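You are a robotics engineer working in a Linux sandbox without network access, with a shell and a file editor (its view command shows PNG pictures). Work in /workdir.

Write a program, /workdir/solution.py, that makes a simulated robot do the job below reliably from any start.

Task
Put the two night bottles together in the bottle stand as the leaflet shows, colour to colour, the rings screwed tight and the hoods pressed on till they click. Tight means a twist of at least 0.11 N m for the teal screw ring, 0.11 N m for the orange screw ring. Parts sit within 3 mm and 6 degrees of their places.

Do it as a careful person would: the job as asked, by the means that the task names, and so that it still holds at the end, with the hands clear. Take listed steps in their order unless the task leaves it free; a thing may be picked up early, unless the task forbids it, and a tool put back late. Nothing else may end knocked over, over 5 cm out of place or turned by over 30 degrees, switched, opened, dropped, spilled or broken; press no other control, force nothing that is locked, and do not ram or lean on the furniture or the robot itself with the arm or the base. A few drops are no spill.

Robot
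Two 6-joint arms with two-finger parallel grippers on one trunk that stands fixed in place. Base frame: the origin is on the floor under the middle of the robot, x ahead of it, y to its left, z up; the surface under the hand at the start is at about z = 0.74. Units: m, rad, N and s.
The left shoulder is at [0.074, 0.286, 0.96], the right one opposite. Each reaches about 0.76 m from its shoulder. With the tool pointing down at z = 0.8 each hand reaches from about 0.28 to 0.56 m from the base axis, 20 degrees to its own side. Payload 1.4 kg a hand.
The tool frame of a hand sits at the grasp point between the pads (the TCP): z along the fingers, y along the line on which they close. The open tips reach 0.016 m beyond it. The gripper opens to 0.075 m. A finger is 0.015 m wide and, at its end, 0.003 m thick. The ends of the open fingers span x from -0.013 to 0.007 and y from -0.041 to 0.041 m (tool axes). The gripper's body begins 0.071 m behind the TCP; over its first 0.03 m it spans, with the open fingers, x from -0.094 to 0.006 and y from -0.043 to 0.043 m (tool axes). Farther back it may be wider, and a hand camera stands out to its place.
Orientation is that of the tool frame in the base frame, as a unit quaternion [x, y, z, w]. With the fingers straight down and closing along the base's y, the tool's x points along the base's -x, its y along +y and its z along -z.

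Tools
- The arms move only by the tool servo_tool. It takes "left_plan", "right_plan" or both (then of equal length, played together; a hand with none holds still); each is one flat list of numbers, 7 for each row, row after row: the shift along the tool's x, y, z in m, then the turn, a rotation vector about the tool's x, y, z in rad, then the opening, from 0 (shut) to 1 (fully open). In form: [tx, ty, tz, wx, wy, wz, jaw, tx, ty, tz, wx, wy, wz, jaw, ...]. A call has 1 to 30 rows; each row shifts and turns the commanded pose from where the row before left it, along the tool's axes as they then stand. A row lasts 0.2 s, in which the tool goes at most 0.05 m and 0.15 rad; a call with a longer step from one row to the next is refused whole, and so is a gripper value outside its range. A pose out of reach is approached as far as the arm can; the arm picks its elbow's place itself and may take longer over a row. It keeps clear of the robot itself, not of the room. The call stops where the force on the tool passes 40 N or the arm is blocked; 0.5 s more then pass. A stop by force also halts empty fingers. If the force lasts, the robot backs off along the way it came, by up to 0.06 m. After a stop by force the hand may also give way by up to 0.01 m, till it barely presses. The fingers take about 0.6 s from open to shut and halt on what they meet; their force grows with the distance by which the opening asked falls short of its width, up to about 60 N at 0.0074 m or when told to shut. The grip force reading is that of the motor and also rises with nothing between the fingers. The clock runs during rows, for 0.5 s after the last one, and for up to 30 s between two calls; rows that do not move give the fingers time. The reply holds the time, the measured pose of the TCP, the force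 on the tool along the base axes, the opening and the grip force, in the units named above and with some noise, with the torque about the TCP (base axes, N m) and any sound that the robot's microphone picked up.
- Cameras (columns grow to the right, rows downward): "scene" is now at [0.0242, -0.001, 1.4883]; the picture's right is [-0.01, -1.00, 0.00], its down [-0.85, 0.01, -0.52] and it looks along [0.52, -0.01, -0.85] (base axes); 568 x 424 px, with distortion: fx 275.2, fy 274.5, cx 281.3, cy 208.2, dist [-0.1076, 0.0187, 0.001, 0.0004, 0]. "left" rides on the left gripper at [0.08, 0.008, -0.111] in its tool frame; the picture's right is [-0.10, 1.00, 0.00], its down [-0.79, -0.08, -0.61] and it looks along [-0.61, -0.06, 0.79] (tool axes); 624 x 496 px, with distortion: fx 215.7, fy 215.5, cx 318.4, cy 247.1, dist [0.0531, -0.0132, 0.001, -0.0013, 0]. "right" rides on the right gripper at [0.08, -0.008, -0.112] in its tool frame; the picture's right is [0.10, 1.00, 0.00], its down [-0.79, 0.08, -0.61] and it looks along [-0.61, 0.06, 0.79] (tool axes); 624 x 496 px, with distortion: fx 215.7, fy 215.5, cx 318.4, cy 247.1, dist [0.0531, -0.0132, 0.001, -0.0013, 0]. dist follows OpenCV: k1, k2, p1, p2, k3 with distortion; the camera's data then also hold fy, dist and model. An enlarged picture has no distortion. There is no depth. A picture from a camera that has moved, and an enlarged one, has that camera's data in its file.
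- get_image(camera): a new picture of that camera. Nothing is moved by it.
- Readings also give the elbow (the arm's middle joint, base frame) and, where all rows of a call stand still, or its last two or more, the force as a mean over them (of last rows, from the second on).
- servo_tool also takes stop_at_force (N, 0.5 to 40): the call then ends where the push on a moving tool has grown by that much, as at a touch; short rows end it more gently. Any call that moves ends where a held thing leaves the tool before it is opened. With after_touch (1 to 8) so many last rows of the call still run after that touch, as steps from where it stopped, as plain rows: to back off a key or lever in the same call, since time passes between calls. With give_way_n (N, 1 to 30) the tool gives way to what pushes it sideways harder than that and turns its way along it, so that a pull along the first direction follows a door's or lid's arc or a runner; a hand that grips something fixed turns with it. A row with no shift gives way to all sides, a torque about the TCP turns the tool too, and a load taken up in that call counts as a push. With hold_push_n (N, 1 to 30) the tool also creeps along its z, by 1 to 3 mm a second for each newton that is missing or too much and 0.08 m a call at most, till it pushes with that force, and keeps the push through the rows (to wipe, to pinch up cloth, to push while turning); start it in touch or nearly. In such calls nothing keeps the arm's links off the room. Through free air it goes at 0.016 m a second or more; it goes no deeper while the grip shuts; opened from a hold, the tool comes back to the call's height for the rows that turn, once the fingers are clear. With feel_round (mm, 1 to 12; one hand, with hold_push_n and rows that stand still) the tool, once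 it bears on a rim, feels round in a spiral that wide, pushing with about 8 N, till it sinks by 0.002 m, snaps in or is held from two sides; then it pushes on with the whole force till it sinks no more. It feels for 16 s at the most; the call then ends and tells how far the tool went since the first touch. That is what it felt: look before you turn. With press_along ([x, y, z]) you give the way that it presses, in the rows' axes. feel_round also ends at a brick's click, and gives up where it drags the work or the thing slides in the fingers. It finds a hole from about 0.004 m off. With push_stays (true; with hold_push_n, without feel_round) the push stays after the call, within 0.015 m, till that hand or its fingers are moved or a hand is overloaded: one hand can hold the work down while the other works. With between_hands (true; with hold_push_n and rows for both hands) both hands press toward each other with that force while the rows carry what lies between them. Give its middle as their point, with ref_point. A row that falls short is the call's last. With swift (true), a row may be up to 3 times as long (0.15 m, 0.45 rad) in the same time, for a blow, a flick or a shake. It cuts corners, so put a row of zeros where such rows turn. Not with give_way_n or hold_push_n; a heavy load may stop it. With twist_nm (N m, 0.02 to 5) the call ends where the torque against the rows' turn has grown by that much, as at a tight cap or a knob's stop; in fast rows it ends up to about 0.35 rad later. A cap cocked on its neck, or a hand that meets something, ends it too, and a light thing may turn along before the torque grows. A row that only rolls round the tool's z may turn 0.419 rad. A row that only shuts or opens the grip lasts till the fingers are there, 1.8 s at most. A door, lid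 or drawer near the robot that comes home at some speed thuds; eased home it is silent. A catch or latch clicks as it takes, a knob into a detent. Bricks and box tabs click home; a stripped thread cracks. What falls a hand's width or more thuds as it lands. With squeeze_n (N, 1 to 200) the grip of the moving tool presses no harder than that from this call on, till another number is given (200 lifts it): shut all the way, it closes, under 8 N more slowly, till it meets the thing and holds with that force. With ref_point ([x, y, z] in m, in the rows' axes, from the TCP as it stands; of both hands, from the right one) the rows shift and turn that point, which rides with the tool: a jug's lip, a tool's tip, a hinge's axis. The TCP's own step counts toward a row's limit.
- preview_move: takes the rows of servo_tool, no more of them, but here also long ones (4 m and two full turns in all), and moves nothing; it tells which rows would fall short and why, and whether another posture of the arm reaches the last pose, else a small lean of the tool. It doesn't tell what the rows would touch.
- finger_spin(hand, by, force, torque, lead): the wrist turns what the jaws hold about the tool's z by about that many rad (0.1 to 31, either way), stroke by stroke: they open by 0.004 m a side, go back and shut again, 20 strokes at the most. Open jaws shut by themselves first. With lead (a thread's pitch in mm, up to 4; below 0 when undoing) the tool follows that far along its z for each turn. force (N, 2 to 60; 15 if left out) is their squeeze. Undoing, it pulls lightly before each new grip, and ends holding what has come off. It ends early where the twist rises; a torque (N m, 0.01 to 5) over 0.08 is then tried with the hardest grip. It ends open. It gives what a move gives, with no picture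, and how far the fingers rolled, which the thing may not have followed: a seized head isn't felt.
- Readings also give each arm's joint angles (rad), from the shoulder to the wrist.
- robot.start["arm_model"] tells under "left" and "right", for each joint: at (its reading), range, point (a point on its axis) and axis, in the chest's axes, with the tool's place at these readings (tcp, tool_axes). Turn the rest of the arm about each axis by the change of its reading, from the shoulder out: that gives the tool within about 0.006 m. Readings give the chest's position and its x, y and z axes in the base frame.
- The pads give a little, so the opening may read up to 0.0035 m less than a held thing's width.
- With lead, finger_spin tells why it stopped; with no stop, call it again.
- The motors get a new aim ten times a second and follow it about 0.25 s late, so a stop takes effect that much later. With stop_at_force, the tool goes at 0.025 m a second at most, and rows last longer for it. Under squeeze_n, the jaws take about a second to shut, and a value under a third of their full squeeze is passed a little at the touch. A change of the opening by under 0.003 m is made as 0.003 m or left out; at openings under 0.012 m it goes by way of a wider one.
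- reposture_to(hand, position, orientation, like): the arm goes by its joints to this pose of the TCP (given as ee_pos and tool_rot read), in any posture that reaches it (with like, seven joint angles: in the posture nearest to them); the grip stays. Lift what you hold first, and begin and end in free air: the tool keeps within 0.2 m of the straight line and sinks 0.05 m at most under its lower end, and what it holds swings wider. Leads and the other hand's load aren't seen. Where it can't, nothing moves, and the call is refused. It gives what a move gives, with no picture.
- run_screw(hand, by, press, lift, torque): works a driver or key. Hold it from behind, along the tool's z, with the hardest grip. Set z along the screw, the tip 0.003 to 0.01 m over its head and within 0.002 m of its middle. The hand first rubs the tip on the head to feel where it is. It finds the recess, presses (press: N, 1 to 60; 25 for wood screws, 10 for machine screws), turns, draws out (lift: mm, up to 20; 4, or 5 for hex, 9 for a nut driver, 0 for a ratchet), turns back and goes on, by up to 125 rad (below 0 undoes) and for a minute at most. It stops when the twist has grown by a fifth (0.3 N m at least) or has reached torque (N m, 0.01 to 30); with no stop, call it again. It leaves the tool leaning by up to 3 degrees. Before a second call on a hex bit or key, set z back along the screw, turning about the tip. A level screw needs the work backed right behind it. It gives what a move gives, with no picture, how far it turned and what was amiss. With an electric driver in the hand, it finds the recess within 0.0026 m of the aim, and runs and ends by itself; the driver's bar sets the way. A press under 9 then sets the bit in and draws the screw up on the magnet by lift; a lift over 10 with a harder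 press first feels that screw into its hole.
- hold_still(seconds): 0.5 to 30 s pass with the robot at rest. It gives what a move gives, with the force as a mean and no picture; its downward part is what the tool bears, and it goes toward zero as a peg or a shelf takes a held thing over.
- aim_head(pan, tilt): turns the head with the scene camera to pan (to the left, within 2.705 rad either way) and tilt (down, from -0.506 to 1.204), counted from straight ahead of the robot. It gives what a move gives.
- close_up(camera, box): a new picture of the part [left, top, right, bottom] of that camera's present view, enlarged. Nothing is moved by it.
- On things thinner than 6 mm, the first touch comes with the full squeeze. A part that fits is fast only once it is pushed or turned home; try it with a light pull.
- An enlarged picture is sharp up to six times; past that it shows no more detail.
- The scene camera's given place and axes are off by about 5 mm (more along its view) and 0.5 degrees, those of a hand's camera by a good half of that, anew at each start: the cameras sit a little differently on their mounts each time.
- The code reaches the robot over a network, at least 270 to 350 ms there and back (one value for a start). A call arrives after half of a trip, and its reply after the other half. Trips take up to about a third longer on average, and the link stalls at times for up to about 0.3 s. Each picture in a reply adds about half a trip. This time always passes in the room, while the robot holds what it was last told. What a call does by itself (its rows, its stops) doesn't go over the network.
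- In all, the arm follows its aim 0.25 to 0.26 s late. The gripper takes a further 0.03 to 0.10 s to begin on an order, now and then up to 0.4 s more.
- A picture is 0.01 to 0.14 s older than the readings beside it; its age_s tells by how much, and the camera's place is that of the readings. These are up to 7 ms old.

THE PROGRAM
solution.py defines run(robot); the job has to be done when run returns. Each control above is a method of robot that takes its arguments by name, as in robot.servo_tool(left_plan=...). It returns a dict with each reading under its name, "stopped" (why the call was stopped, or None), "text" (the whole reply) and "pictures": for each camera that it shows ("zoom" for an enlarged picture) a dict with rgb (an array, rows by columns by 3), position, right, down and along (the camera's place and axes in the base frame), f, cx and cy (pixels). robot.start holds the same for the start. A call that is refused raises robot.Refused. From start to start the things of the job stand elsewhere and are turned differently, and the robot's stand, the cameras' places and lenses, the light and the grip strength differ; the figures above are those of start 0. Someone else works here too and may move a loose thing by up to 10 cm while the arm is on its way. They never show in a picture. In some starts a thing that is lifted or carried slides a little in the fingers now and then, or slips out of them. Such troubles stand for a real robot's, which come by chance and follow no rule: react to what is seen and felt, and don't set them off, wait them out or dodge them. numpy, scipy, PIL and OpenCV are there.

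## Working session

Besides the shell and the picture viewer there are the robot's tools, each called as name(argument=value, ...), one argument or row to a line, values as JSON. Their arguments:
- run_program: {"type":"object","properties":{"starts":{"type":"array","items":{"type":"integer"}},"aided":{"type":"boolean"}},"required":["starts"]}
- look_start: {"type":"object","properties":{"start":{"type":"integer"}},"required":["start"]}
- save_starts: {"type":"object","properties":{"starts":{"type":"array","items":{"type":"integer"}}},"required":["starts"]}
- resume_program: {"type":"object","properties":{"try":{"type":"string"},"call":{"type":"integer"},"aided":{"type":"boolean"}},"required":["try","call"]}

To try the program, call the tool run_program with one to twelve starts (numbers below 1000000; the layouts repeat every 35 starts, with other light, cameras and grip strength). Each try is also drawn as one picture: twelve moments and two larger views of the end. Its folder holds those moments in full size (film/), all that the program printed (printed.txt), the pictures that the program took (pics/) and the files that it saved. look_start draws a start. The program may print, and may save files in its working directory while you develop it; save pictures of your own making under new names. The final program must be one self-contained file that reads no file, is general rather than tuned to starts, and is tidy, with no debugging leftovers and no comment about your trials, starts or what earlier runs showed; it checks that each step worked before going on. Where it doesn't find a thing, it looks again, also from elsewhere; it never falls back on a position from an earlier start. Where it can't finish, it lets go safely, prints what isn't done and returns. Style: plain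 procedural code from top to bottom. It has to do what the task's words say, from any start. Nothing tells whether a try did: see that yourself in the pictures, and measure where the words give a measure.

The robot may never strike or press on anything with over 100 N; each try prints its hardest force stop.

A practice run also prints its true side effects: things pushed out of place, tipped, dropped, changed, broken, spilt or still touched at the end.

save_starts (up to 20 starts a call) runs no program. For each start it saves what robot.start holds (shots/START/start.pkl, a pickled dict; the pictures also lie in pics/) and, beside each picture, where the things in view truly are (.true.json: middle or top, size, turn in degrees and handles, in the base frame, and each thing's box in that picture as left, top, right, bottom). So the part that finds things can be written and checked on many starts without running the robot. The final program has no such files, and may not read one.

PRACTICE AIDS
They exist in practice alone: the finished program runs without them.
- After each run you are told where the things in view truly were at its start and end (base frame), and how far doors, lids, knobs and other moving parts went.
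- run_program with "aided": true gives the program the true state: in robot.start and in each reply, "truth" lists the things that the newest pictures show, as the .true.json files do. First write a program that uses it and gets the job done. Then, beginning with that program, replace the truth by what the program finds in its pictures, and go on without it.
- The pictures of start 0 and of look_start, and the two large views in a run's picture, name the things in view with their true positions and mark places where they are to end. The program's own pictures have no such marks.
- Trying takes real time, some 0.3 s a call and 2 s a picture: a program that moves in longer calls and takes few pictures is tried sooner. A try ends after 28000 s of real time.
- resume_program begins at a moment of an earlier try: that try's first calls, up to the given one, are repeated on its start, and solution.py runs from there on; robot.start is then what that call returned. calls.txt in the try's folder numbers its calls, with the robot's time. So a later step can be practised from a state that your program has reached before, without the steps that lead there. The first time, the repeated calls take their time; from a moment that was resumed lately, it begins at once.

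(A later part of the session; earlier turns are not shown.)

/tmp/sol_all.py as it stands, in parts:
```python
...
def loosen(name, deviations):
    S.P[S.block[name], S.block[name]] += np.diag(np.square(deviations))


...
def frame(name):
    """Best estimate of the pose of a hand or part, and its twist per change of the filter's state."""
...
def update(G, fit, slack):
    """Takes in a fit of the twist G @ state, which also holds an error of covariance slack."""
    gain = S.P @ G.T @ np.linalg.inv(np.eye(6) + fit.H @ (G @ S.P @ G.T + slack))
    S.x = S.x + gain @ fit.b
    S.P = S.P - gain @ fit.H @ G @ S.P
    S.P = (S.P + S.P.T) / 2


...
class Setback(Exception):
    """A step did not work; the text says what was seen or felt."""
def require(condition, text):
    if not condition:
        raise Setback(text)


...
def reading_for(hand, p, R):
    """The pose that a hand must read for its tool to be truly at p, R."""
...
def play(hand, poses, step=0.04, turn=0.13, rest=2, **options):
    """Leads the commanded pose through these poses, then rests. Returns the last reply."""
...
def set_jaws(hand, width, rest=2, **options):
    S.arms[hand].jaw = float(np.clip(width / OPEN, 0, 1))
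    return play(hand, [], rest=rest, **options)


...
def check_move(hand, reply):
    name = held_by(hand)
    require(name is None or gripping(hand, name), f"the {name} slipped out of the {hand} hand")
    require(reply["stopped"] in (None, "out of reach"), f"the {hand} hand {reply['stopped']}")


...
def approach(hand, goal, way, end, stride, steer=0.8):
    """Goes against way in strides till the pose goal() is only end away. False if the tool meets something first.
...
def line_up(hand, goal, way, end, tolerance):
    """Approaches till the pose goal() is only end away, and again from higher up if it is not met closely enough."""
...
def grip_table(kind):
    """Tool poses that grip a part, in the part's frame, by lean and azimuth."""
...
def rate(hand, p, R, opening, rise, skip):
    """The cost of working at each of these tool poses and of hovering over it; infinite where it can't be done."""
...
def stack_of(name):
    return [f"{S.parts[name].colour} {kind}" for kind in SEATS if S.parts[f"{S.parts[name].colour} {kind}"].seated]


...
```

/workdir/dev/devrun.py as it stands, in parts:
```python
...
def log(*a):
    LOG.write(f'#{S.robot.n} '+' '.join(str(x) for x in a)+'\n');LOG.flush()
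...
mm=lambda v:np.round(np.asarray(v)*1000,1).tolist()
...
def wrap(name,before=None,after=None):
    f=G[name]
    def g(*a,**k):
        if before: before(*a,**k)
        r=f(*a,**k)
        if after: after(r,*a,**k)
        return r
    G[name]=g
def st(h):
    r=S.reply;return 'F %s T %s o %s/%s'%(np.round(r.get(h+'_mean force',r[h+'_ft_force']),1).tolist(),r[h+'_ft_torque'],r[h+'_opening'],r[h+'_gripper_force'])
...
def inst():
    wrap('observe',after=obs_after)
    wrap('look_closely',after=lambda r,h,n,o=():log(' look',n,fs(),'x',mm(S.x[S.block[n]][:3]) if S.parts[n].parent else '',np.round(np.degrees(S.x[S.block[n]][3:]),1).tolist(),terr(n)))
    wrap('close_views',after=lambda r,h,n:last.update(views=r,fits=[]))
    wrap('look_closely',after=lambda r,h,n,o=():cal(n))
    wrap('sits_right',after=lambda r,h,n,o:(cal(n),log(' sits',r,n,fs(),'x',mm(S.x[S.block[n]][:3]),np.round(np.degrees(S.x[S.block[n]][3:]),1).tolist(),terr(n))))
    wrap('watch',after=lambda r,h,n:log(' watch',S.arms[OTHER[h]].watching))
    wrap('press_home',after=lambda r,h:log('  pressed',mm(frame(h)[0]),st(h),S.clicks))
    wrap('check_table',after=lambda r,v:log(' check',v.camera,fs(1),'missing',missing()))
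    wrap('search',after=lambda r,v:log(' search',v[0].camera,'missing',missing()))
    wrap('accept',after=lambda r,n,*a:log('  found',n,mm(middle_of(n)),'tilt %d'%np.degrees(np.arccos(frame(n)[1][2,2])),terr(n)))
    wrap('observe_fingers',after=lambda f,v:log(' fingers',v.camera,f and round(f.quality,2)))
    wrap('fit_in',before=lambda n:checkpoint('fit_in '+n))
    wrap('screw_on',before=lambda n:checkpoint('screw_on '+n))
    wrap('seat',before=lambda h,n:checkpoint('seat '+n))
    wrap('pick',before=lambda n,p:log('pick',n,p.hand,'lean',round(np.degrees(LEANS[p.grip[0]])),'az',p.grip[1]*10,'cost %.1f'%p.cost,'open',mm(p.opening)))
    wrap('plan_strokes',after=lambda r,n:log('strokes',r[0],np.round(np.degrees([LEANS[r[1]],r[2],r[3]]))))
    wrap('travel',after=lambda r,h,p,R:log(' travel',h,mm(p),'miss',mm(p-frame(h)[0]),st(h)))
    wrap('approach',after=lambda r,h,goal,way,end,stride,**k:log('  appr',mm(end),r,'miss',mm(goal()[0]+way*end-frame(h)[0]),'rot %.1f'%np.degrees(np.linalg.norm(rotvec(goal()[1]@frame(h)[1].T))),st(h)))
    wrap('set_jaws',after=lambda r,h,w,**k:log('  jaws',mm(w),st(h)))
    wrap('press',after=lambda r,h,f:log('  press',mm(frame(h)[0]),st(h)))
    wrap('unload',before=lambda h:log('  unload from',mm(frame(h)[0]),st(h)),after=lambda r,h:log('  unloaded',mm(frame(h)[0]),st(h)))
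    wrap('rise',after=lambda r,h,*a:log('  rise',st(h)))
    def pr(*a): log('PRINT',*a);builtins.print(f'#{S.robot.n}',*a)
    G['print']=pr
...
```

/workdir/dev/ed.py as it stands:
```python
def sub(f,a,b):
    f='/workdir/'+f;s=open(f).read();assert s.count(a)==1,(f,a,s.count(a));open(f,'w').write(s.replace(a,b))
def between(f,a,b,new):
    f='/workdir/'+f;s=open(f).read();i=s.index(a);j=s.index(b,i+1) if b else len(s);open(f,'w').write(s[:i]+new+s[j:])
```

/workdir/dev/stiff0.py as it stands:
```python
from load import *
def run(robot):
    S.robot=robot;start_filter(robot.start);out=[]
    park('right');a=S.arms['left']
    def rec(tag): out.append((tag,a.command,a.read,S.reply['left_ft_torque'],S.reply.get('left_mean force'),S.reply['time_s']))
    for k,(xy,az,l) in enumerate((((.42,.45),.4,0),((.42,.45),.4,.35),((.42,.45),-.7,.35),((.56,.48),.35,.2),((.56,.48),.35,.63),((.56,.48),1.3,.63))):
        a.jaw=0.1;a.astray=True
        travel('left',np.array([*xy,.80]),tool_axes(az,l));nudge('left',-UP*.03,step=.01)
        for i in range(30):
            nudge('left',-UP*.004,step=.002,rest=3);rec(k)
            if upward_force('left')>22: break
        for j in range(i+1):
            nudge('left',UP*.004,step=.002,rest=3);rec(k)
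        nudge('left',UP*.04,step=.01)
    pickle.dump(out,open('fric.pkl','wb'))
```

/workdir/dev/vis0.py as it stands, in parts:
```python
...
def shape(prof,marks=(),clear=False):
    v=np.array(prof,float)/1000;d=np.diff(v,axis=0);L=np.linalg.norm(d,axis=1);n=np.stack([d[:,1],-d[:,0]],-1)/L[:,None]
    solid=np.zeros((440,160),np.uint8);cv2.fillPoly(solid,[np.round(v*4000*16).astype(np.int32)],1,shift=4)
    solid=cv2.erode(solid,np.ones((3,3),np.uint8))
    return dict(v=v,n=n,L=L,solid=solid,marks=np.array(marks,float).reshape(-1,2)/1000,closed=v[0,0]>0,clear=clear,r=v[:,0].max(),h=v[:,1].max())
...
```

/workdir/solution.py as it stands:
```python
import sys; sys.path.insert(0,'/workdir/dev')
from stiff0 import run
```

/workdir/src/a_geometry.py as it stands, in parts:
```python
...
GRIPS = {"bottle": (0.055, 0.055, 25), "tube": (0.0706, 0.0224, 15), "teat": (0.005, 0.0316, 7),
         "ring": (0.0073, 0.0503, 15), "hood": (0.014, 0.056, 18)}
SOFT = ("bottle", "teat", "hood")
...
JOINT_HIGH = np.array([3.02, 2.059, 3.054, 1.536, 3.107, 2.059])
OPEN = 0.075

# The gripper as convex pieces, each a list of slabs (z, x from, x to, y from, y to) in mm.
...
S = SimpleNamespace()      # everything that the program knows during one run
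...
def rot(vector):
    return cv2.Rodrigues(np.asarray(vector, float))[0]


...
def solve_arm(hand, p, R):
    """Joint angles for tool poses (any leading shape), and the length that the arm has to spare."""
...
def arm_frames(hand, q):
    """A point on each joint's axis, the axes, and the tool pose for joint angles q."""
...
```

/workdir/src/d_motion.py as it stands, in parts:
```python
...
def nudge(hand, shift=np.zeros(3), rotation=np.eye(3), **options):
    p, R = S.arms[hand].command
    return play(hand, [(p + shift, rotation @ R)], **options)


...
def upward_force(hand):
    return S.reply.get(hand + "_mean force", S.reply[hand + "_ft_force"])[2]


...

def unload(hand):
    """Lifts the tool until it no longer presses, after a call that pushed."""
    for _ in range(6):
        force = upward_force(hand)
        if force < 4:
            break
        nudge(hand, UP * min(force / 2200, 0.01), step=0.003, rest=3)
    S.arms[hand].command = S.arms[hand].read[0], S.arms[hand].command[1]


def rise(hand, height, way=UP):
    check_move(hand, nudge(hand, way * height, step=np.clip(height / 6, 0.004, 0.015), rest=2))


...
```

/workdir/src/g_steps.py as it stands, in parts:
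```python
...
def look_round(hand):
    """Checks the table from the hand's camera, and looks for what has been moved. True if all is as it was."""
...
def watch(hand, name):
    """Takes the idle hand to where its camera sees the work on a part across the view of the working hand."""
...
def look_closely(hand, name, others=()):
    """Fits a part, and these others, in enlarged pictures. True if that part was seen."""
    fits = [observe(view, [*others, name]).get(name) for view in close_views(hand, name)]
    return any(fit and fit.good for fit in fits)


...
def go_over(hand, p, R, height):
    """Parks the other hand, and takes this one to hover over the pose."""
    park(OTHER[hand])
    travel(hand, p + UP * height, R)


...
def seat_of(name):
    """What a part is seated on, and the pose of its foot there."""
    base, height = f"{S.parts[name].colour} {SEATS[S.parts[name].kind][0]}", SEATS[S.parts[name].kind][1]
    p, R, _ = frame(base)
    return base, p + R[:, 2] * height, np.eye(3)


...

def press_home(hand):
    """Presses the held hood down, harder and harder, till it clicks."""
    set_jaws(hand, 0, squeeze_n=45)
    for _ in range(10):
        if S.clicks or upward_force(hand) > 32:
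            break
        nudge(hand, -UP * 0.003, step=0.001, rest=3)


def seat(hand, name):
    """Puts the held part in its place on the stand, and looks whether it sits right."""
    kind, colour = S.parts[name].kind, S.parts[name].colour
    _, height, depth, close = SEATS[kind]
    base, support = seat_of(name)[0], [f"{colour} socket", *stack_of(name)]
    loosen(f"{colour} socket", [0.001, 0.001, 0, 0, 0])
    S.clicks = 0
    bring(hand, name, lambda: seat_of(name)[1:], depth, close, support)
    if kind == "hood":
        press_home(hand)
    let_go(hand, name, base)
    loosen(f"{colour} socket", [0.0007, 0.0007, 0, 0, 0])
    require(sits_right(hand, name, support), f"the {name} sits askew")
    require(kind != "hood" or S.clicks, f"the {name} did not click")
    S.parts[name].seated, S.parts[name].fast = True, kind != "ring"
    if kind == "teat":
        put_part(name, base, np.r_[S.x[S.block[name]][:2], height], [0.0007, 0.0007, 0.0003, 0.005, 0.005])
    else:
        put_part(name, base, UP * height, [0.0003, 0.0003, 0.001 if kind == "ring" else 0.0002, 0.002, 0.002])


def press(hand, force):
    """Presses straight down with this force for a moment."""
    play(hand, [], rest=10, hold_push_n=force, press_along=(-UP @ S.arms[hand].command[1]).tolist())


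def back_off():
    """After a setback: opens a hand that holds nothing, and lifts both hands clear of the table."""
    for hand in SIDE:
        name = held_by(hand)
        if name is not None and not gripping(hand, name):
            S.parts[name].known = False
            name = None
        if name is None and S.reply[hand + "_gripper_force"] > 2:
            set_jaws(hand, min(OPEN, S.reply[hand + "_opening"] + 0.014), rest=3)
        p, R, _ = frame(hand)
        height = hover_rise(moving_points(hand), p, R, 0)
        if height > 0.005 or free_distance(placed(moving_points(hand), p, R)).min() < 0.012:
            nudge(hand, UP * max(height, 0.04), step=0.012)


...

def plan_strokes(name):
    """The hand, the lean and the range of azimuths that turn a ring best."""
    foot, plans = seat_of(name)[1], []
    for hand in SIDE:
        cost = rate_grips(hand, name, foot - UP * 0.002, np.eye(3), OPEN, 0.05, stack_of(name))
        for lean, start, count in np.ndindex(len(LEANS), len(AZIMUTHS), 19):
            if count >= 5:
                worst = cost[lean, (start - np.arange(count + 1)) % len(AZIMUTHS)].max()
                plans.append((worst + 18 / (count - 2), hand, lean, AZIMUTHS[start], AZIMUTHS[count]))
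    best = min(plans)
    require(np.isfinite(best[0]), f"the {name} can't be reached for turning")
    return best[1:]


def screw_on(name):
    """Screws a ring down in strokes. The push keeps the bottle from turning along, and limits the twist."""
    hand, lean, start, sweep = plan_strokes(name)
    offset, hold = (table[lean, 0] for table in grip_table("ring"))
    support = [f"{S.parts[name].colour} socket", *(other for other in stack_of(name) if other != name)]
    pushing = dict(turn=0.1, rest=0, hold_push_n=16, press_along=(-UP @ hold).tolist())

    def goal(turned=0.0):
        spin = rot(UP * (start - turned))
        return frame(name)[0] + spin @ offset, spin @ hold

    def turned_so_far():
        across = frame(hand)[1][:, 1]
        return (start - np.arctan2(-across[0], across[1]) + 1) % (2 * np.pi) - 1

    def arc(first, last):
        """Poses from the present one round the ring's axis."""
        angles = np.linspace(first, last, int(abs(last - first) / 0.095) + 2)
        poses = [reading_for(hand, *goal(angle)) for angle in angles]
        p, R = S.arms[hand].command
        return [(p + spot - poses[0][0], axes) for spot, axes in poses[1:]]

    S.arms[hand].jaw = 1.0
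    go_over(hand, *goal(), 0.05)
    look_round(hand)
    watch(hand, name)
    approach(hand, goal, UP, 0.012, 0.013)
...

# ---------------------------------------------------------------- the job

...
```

```bash
cd /workdir/dev; python3 - <<'E'
from ed import *
sub('src/a_geometry.py','''OPEN = 0.075
''','''JOINT_STIFFNESS = np.array([300, 460, 370, 16, 10, 10])     # N m per rad
OPEN = 0.075
''')
sub('src/a_geometry.py','''"ring": (0.0073, 0.0503, 15), "hood": (0.014, 0.056, 18)}''','''"ring": (0.0073, 0.0503, 15), "hood": (0.014, 0.056, 18), "flange": (-0.006, 0.056, 40)}''')
between('src/d_motion.py','def unload(hand):','def rise(','''def braced(hand, p, R, force):
    """The pose to command for the tool to stay at p, R under an upward force, since the joints are soft."""
    points, axes, _, _ = arm_frames(hand, solve_arm(hand, p, R)[0])
    J = np.hstack([np.cross(axes, p - points), axes]).T
    give = J @ (J[2] * force / JOINT_STIFFNESS)
    return p - give[:3], rot(-give[3:]) @ R


def bear_down(hand, force):
    """Adds this much to the downward push, without pushing sideways."""
    p, R = S.arms[hand].read
    spot, axes = braced(hand, p, R, force)
    return nudge(hand, spot - p, axes @ R.T, step=0.003, rest=3)


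def unload(hand):
    """Eases off until the tool no longer presses."""
    for _ in range(6):
        force = upward_force(hand)
        if force < 4:
            break
        bear_down(hand, 1 - force)
    S.arms[hand].command = S.arms[hand].read[0], S.arms[hand].command[1]


''')
E
cat ed.py; sed -n '/def braced/,/def rise/p' ../src/d_motion.py | tail -12; python3 plan1.py
```

```text
def sub(f,a,b):
    f='/workdir/'+f;s=open(f).read();assert s.count(a)==1,(f,a,s.count(a));open(f,'w').write(s.replace(a,b))
def between(f,a,b,new):
    f='/workdir/'+f;s=open(f).read();i=s.index(a);j=s.index(b,i+1) if b else len(s);open(f,'w').write(s[:i]+new+s[j:])

def unload(hand):
    """Eases off until the tool no longer presses."""
    for _ in range(6):
        force = upward_force(hand)
        if force < 4:
            break
        bear_down(hand, 1 - force)
    S.arms[hand].command = S.arms[hand].read[0], S.arms[hand].command[1]


def rise(hand, height, way=UP):
0 2s tbo:r20/0.8 obo:r28/1.2 ttu:r20/0.9 otu:r50/2.3 tte:l20/0.8 ote:r10/0.5 tri:l10/0.5 ori:r20/0.7 tho:NONE oho:r20/0.7
1 2s tbo:l0/0.4 obo:r36/1.5 ttu:l36/1.5 otu:r20/0.9 tte:l28/1.1 ote:r20/0.8 tri:l10/0.5 ori:r20/0.8 tho:l10/0.5 oho:r20/0.8
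2 1s tbo:l10/0.6 obo:r28/1.4 ttu:l20/0.8 otu:l28/1.0 tte:l20/0.7 ote:l20/1.0 tri:l20/0.7 ori:l28/1.0 tho:l20/0.7 oho:r36/1.4
3 2s tbo:l20/0.8 obo:r36/1.4 ttu:r10/0.5 otu:l20/1.0 tte:r10/0.5 ote:l36/1.5 tri:r10/0.5 ori:r10/0.6 tho:l20/0.7 oho:r20/0.9
4 1s tbo:l36/1.8 obo:l20/0.8 ttu:r28/1.1 otu:l20/0.7 tte:r50/2.7 ote:l43/1.8 tri:l10/0.5 ori:r43/2.0 tho:l10/0.6 oho:l28/1.0
5 2s tbo:l10/0.6 obo:r20/0.7 ttu:r36/1.5 otu:l58/2.2 tte:r20/0.7 ote:l28/1.0 tri:l10/0.6 ori:r28/1.2 tho:l28/1.0 oho:r20/0.7
6 2s tbo:l20/0.7 obo:r10/0.5 ttu:r10/0.5 otu:l20/0.7 tte:r20/1.0 ote:l10/0.4 tri:l20/0.8 ori:r10/0.5 tho:l20/1.0 oho:r28/1.1
7 2s tbo:l10/0.5 obo:r20/0.9 ttu:NONE otu:l36/1.6 tte:l20/0.8 ote:l20/0.8 tri:l10/0.5 ori:r36/1.5 tho:l10/0.5 oho:l20/0.8
8 2s tbo:l20/1.0 obo:r36/1.4 ttu:r28/1.1 otu:l20/0.7 tte:r0/0.4 ote:l10/0.7 tri:l20/0.8 ori:r10/0.6 tho:l20/0.9 oho:r10/0.6
9 2s tbo:l20/0.7 obo:r36/1.5 ttu:r10/0.7 otu:NONE tte:r10/0.5 ote:l20/0.7 tri:l0/0.5 ori:r28/1.0 tho:l10/0.5 oho:r28/1.1
10 2s tbo:l10/0.6 obo:r28/1.1 ttu:r36/1.4 otu:r10/0.6 tte:NONE ote:l28/1.1 tri:l10/0.6 ori:r10/0.5 tho:l10/0.6 oho:r10/0.5
11 2s tbo:l0/0.4 obo:r36/1.4 ttu:r36/7.0n otu:l36/1.6 tte:r20/0.7 ote:l28/1.1 tri:l28/1.1 ori:l20/0.8 tho:l10/0.5 oho:r36/1.4
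12 2s tbo:l28/1.1 obo:r20/0.9 ttu:r10/0.7 otu:l28/1.1 tte:r20/0.8 ote:l20/0.7 tri:NONE ori:r36/1.5 tho:l10/0.5 oho:l20/0.9
13 2s tbo:r20/0.8 obo:r28/1.1 ttu:r20/0.9 otu:r36/1.5 tte:l36/1.5 ote:r10/0.5 tri:l36/1.5 ori:r20/0.9 tho:l36/1.5 oho:r10/0.5
14 2s tbo:l28/1.2 obo:r10/0.6 ttu:l10/0.5 otu:r20/0.7 tte:l10/0.5 ote:r10/0.5 tri:l0/0.4 ori:r50/2.3 tho:l28/1.5 oho:r28/1.0
15 1s tbo:l20/0.7 obo:r36/1.7 ttu:l20/0.8 otu:l28/1.1 tte:l20/0.7 ote:r36/1.5 tri:l20/0.7 ori:l28/1.0 tho:l50/2.4 oho:r36/1.4
16 1s tbo:l50/2.5 obo:r36/1.4 ttu:l28/1.0 otu:r28/1.3 tte:l20/0.8 ote:r28/1.1 tri:l20/0.8 ori:r28/1.1 tho:l28/1.2 oho:r28/1.2
17 1s tbo:l28/1.1 obo:r36/1.7 ttu:l28/1.0 otu:r28/1.4 tte:l20/0.8 ote:r28/1.1 tri:l20/0.8 ori:r28/1.1 tho:l20/0.9 oho:r28/1.2
18 2s tbo:l28/1.2 obo:r28/1.0 ttu:r20/0.8 otu:r36/1.8 tte:l10/0.6 ote:r10/0.5 tri:l10/0.6 ori:r20/0.7 tho:l20/0.8 oho:r10/0.5
19 2s tbo:l20/0.8 obo:r36/1.6 ttu:r10/0.6 otu:r58/5.4n tte:r20/0.8 ote:l10/0.5 tri:l20/0.9 ori:r20/0.7 tho:l20/0.7 oho:r20/0.7
20 2s tbo:l28/1.0 obo:r28/1.0 ttu:l10/0.6 otu:l10/0.5 tte:l10/0.4 ote:l0/0.3 tri:l36/1.6 ori:r36/1.4 tho:l10/0.5 oho:r28/1.1
21 2s tbo:l0/0.4 obo:r10/0.6 ttu:l10/0.5 otu:l28/1.1 tte:l10/0.5 ote:r28/1.1 tri:l10/0.5 ori:r0/0.4 tho:l28/1.0 oho:r28/1.0
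22 2s tbo:l20/0.7 obo:r10/0.6 ttu:r78/3.9 otu:l43/2.0 tte:l28/1.0 ote:l10/0.4 tri:l10/0.7 ori:r20/0.7 tho:l20/0.8 oho:r20/0.7
23 2s tbo:l10/0.6 obo:r20/0.7 ttu:l20/0.7 otu:l28/1.0 tte:l10/0.6 ote:r20/0.7 tri:l10/0.6 ori:r20/0.8 tho:l10/0.6 oho:r20/0.8
24 2s tbo:l20/0.7 obo:r10/0.6 ttu:r36/1.4 otu:r10/0.7 tte:l20/0.7 ote:r10/0.5 tri:l20/0.8 ori:r10/0.6 tho:l28/1.1 oho:r10/0.6
25 2s tbo:l10/0.5 obo:l10/0.7 ttu:l10/0.6 otu:l28/1.1 tte:r10/0.6 ote:l0/0.3 tri:l10/0.4 ori:r36/1.4 tho:l28/1.1 oho:r43/1.9
26 1s tbo:l10/0.7 obo:r28/1.4 ttu:l43/1.8 otu:NONE tte:l10/0.6 ote:l28/1.1 tri:l20/0.7 ori:r36/1.5 tho:l20/0.7 oho:r36/1.4
27 2s tbo:l28/1.1 obo:r0/0.4 ttu:l28/1.1 otu:r28/1.3 tte:r28/1.0 ote:r36/1.7 tri:l28/1.1 ori:r28/1.1 tho:l28/1.1 oho:r10/0.5
28 2s tbo:l20/0.8 obo:r20/0.9 ttu:r50/3.1 otu:l20/1.0 tte:r20/0.7 ote:l20/0.9 tri:l0/0.4 ori:r28/1.1 tho:l20/0.7 oho:r28/1.0
29 2s tbo:l10/0.5 obo:r28/1.3 ttu:r20/0.7 otu:l20/0.8 tte:r10/0.5 ote:l20/0.9 tri:l10/0.5 ori:r28/1.1 tho:l10/0.5 oho:r28/1.1
30 1s tbo:l36/1.4 obo:r20/0.8 ttu:l28/1.0 otu:r28/1.1 tte:l20/0.9 ote:r28/1.2 tri:l20/1.0 ori:r20/0.9 tho:l28/1.0 oho:r28/1.0
31 2s tbo:l28/1.0 obo:r43/2.0 ttu:l10/0.7 otu:r28/1.1 tte:l10/0.5 ote:l20/0.7 tri:l10/0.6 ori:r28/1.1 tho:l10/0.7 oho:r28/1.0
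32 2s tbo:l20/0.8 obo:l10/0.5 ttu:l10/0.6 otu:l20/0.7 tte:l10/0.6 ote:l28/1.3 tri:l10/0.5 ori:r36/1.4 tho:l20/0.8 oho:l20/0.7
33 2s tbo:l36/1.5 obo:r28/1.1 ttu:r20/0.8 otu:l20/0.7 tte:r10/0.6 ote:l36/1.4 tri:l20/0.8 ori:r28/1.2 tho:l10/0.5 oho:l28/1.1
34 2s tbo:l36/1.5 obo:r20/0.7 ttu:l10/0.6 otu:r-30/4.0 tte:l10/0.5 ote:l20/0.7 tri:l10/0.5 ori:r20/0.7 tho:l10/0.6 oho:r50/2.8
```

```bash
cd /workdir/dev; python3 - <<'E'
from ed import *
between('src/g_steps.py','def press_home(hand):','def seat(','''def press_home(hand):
    """Presses the held hood down, harder and harder, till it clicks."""
    set_jaws(hand, 0, squeeze_n=45)
    for _ in range(10):
        if S.clicks or upward_force(hand) > 32:
            break
        bear_down(hand, 5)


''')
between('src/g_steps.py','def press(hand, force):','def back_off','''def press(hand, force):
    """Presses straight down with this force."""
    bear_down(hand, force - max(upward_force(hand), 0))
    play(hand, [], rest=6, hold_push_n=force, press_along=(-UP @ S.arms[hand].command[1]).tolist())


''')
between('src/g_steps.py','def plan_strokes(name):','# ---------------------------------------------------------------- the job','''def plan_strokes(name):
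    """The hand, the lean and the range of azimuths that turn a ring best."""
    p, R = grip_table("flange")
    p, plans = p + seat_of(name)[1] - UP * 0.002, []
    for hand in SIDE:
        cost = rate(hand, p, R, OPEN, np.full(p.shape[:2], 0.05), stack_of(name)) + 12 * (LEANS[:, None] - 0.2) ** 2
        for lean, start, count in np.ndindex(len(LEANS), len(AZIMUTHS), 19):
            if count >= 5:
                worst = cost[lean, (start - np.arange(count + 1)) % len(AZIMUTHS)].max()
                plans.append((worst + 18 / (count - 2), hand, lean, AZIMUTHS[start], AZIMUTHS[count]))
    best = min(plans)
    require(np.isfinite(best[0]), f"the {name} can't be reached for turning")
    return best[1:]


def screw_on(name):
    """Screws a ring down in strokes. The push keeps the bottle from turning along, and limits the twist."""
    hand, lean, start, sweep = plan_strokes(name)
    offset, hold = (table[lean, 0] for table in grip_table("flange"))
    support = [f"{S.parts[name].colour} socket", *(other for other in stack_of(name) if other != name)]

    def goal(turned=0.0):
        spin = rot(UP * (start - turned))
        return frame(name)[0] + spin @ offset, spin @ hold

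    def turned_so_far():
        across = frame(hand)[1][:, 1]
        return (start - np.arctan2(-across[0], across[1]) + 1) % (2 * np.pi) - 1

    def swing(last, force, **options):
        """Takes the tool round the ring's axis, from where it is."""
        angles = np.linspace(turned_so_far(), last, int(abs(last - turned_so_far()) / 0.095) + 2)
        poses = [braced(hand, *reading_for(hand, *goal(angle)), force) for angle in angles]
        p = S.arms[hand].command[0]
        if force:
            options.update(turn=0.1, hold_push_n=force, press_along=(-UP @ poses[0][1]).tolist())
        return play(hand, [(p + spot - poses[0][0], axes) for spot, axes in poses[1:]], **options)

    S.arms[hand].jaw = 1.0
    go_over(hand, *goal(), 0.05)
    look_round(hand)
    watch(hand, name)
    approach(hand, goal, UP, 0.012, 0.013)
    for _ in range(int(14 / sweep) + 3):
        loosen(name, [0, 0, 0.001, 0, 0])
        loosen(support[0], [0.0007, 0.0007, 0, 0, 0])
        require(look_closely(hand, name, support), f"the {name} does not show on its bottle")
        line_up(hand, goal, UP, 0, 0.002)
        set_jaws(hand, 0, rest=5, squeeze_n=GRIPS["flange"][2])
        require(abs(S.reply[hand + "_opening"] - 0.0545) < 0.004, f"the jaws did not close on the {name} as they should")
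        press(hand, 16)
        reply = swing(sweep - 0.35, 16, rest=0, twist_nm=0.15)
        S.x[S.block[name]][2] -= THREAD_PITCH * turned_so_far() / (2 * np.pi)
        tight = False
        if "torque" in (reply["stopped"] or ""):
            press(hand, 16)
            reply = swing(turned_so_far() + 0.35, 16, rest=0)
            tight = reply[hand + "_ft_torque"][2] > 0.17
        unload(hand)
        set_jaws(hand, OPEN, rest=3)
        rise(hand, 0.008)
        if tight:
            loosen(name, [0, 0, 0.001, 0, 0])
            look_closely(hand, name, support)
            if S.x[S.block[name]][2] < TIGHT_HEIGHT + 0.0012:
                S.parts[name].fast = True
                return rise(hand, 0.045)
        check_move(hand, swing(0, 0, rest=4))
    raise Setback(f"the {name} does not get tight")


''')
sub('dev/devrun.py',"    wrap('rise',","    wrap('bear_down',after=lambda r,h,f:log('  bear %.0f'%f,mm(frame(h)[0]),st(h)))\n    wrap('rise',")
E
rm -f CAL; echo '{"2":["024_start2",511],"1":["024_start1",368]}' > resume.json; cd ..; printf "import sys; sys.path.insert(0,'/workdir/dev')\nfrom devrun import run\n" > solution.py; sed -n 505,513p runs/024_start2/calls.txt | cut -c1-150; grep -n "^#511" runs/024_start2/texts.txt | cut -c1-150
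```

```text
505 1028.5 s servo_tool
506 1029.0 s close_up
507 1029.5 s close_up
508 1031.9 s servo_tool
509 1034.4 s servo_tool
510 1034.8 s close_up
511 1035.3 s close_up
512 1041.3 s servo_tool
513 1045.2 s servo_tool
9986:#511 close_up {'camera': 'right', 'box': [257, 197, 361, 280]}
```

resume_program(
  try="024_start2",
  call=511,
  aided=true,
)

```text
start 2: the program ran to its end; ended at 1523 s after 224 calls; force stops 0; side effects: none; picture: runs/026_start2/film.png
truly, at the start (base frame, m): bottle stand middle [0.504, 0.1, 0.758], turned -90.0 degrees; teal wide bottle middle [0.359, 0.05, 0.79], turned -119.0 degrees; vent tube middle [0.553, 0.385, 0.779], turned 108.0 degrees; wide teat middle [0.538, 0.479, 0.759], turned -91.0 degrees; orange wide bottle middle [0.533, -0.192, 0.79], turned -88.0 degrees; vent tube middle [0.555, 0.318, 0.779], turned 73.0 degrees; wide teat middle [0.424, -0.068, 0.759], turned -176.0 degrees; teal screw ring middle [0.374, 0.245, 0.748], turned 169.0 degrees; teal bottle hood middle [0.411, 0.342, 0.767], turned -174.0 degrees; orange screw ring middle [0.314, -0.036, 0.748], turned -103.0 degrees; orange bottle hood middle [0.489, -0.301, 0.767], turned 178.0 degrees; tube holder middle [0.62, 0.1, 0.777], turned -90.0 degrees
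truly, at the end (base frame, m): bottle stand middle [0.506, 0.1, 0.758], turned -90.0 degrees; teal wide bottle middle [0.513, 0.156, 0.802], turned -113.0 degrees; vent tube middle [0.513, 0.044, 0.825], turned 47.0 degrees; wide teat middle [0.513, 0.044, 0.873], turned -165.0 degrees; orange wide bottle middle [0.512, 0.044, 0.802], turned -71.0 degrees; vent tube middle [0.513, 0.157, 0.825], turned 38.0 degrees; teal screw ring middle [0.513, 0.156, 0.852], turned 53.0 degrees; teal bottle hood middle [0.513, 0.156, 0.874], turned 155.0 degrees; orange screw ring middle [0.512, 0.044, 0.852], turned 177.0 degrees; orange bottle hood middle [0.512, 0.044, 0.874], turned -141.0 degrees
#735 Both bottles are put together.
```

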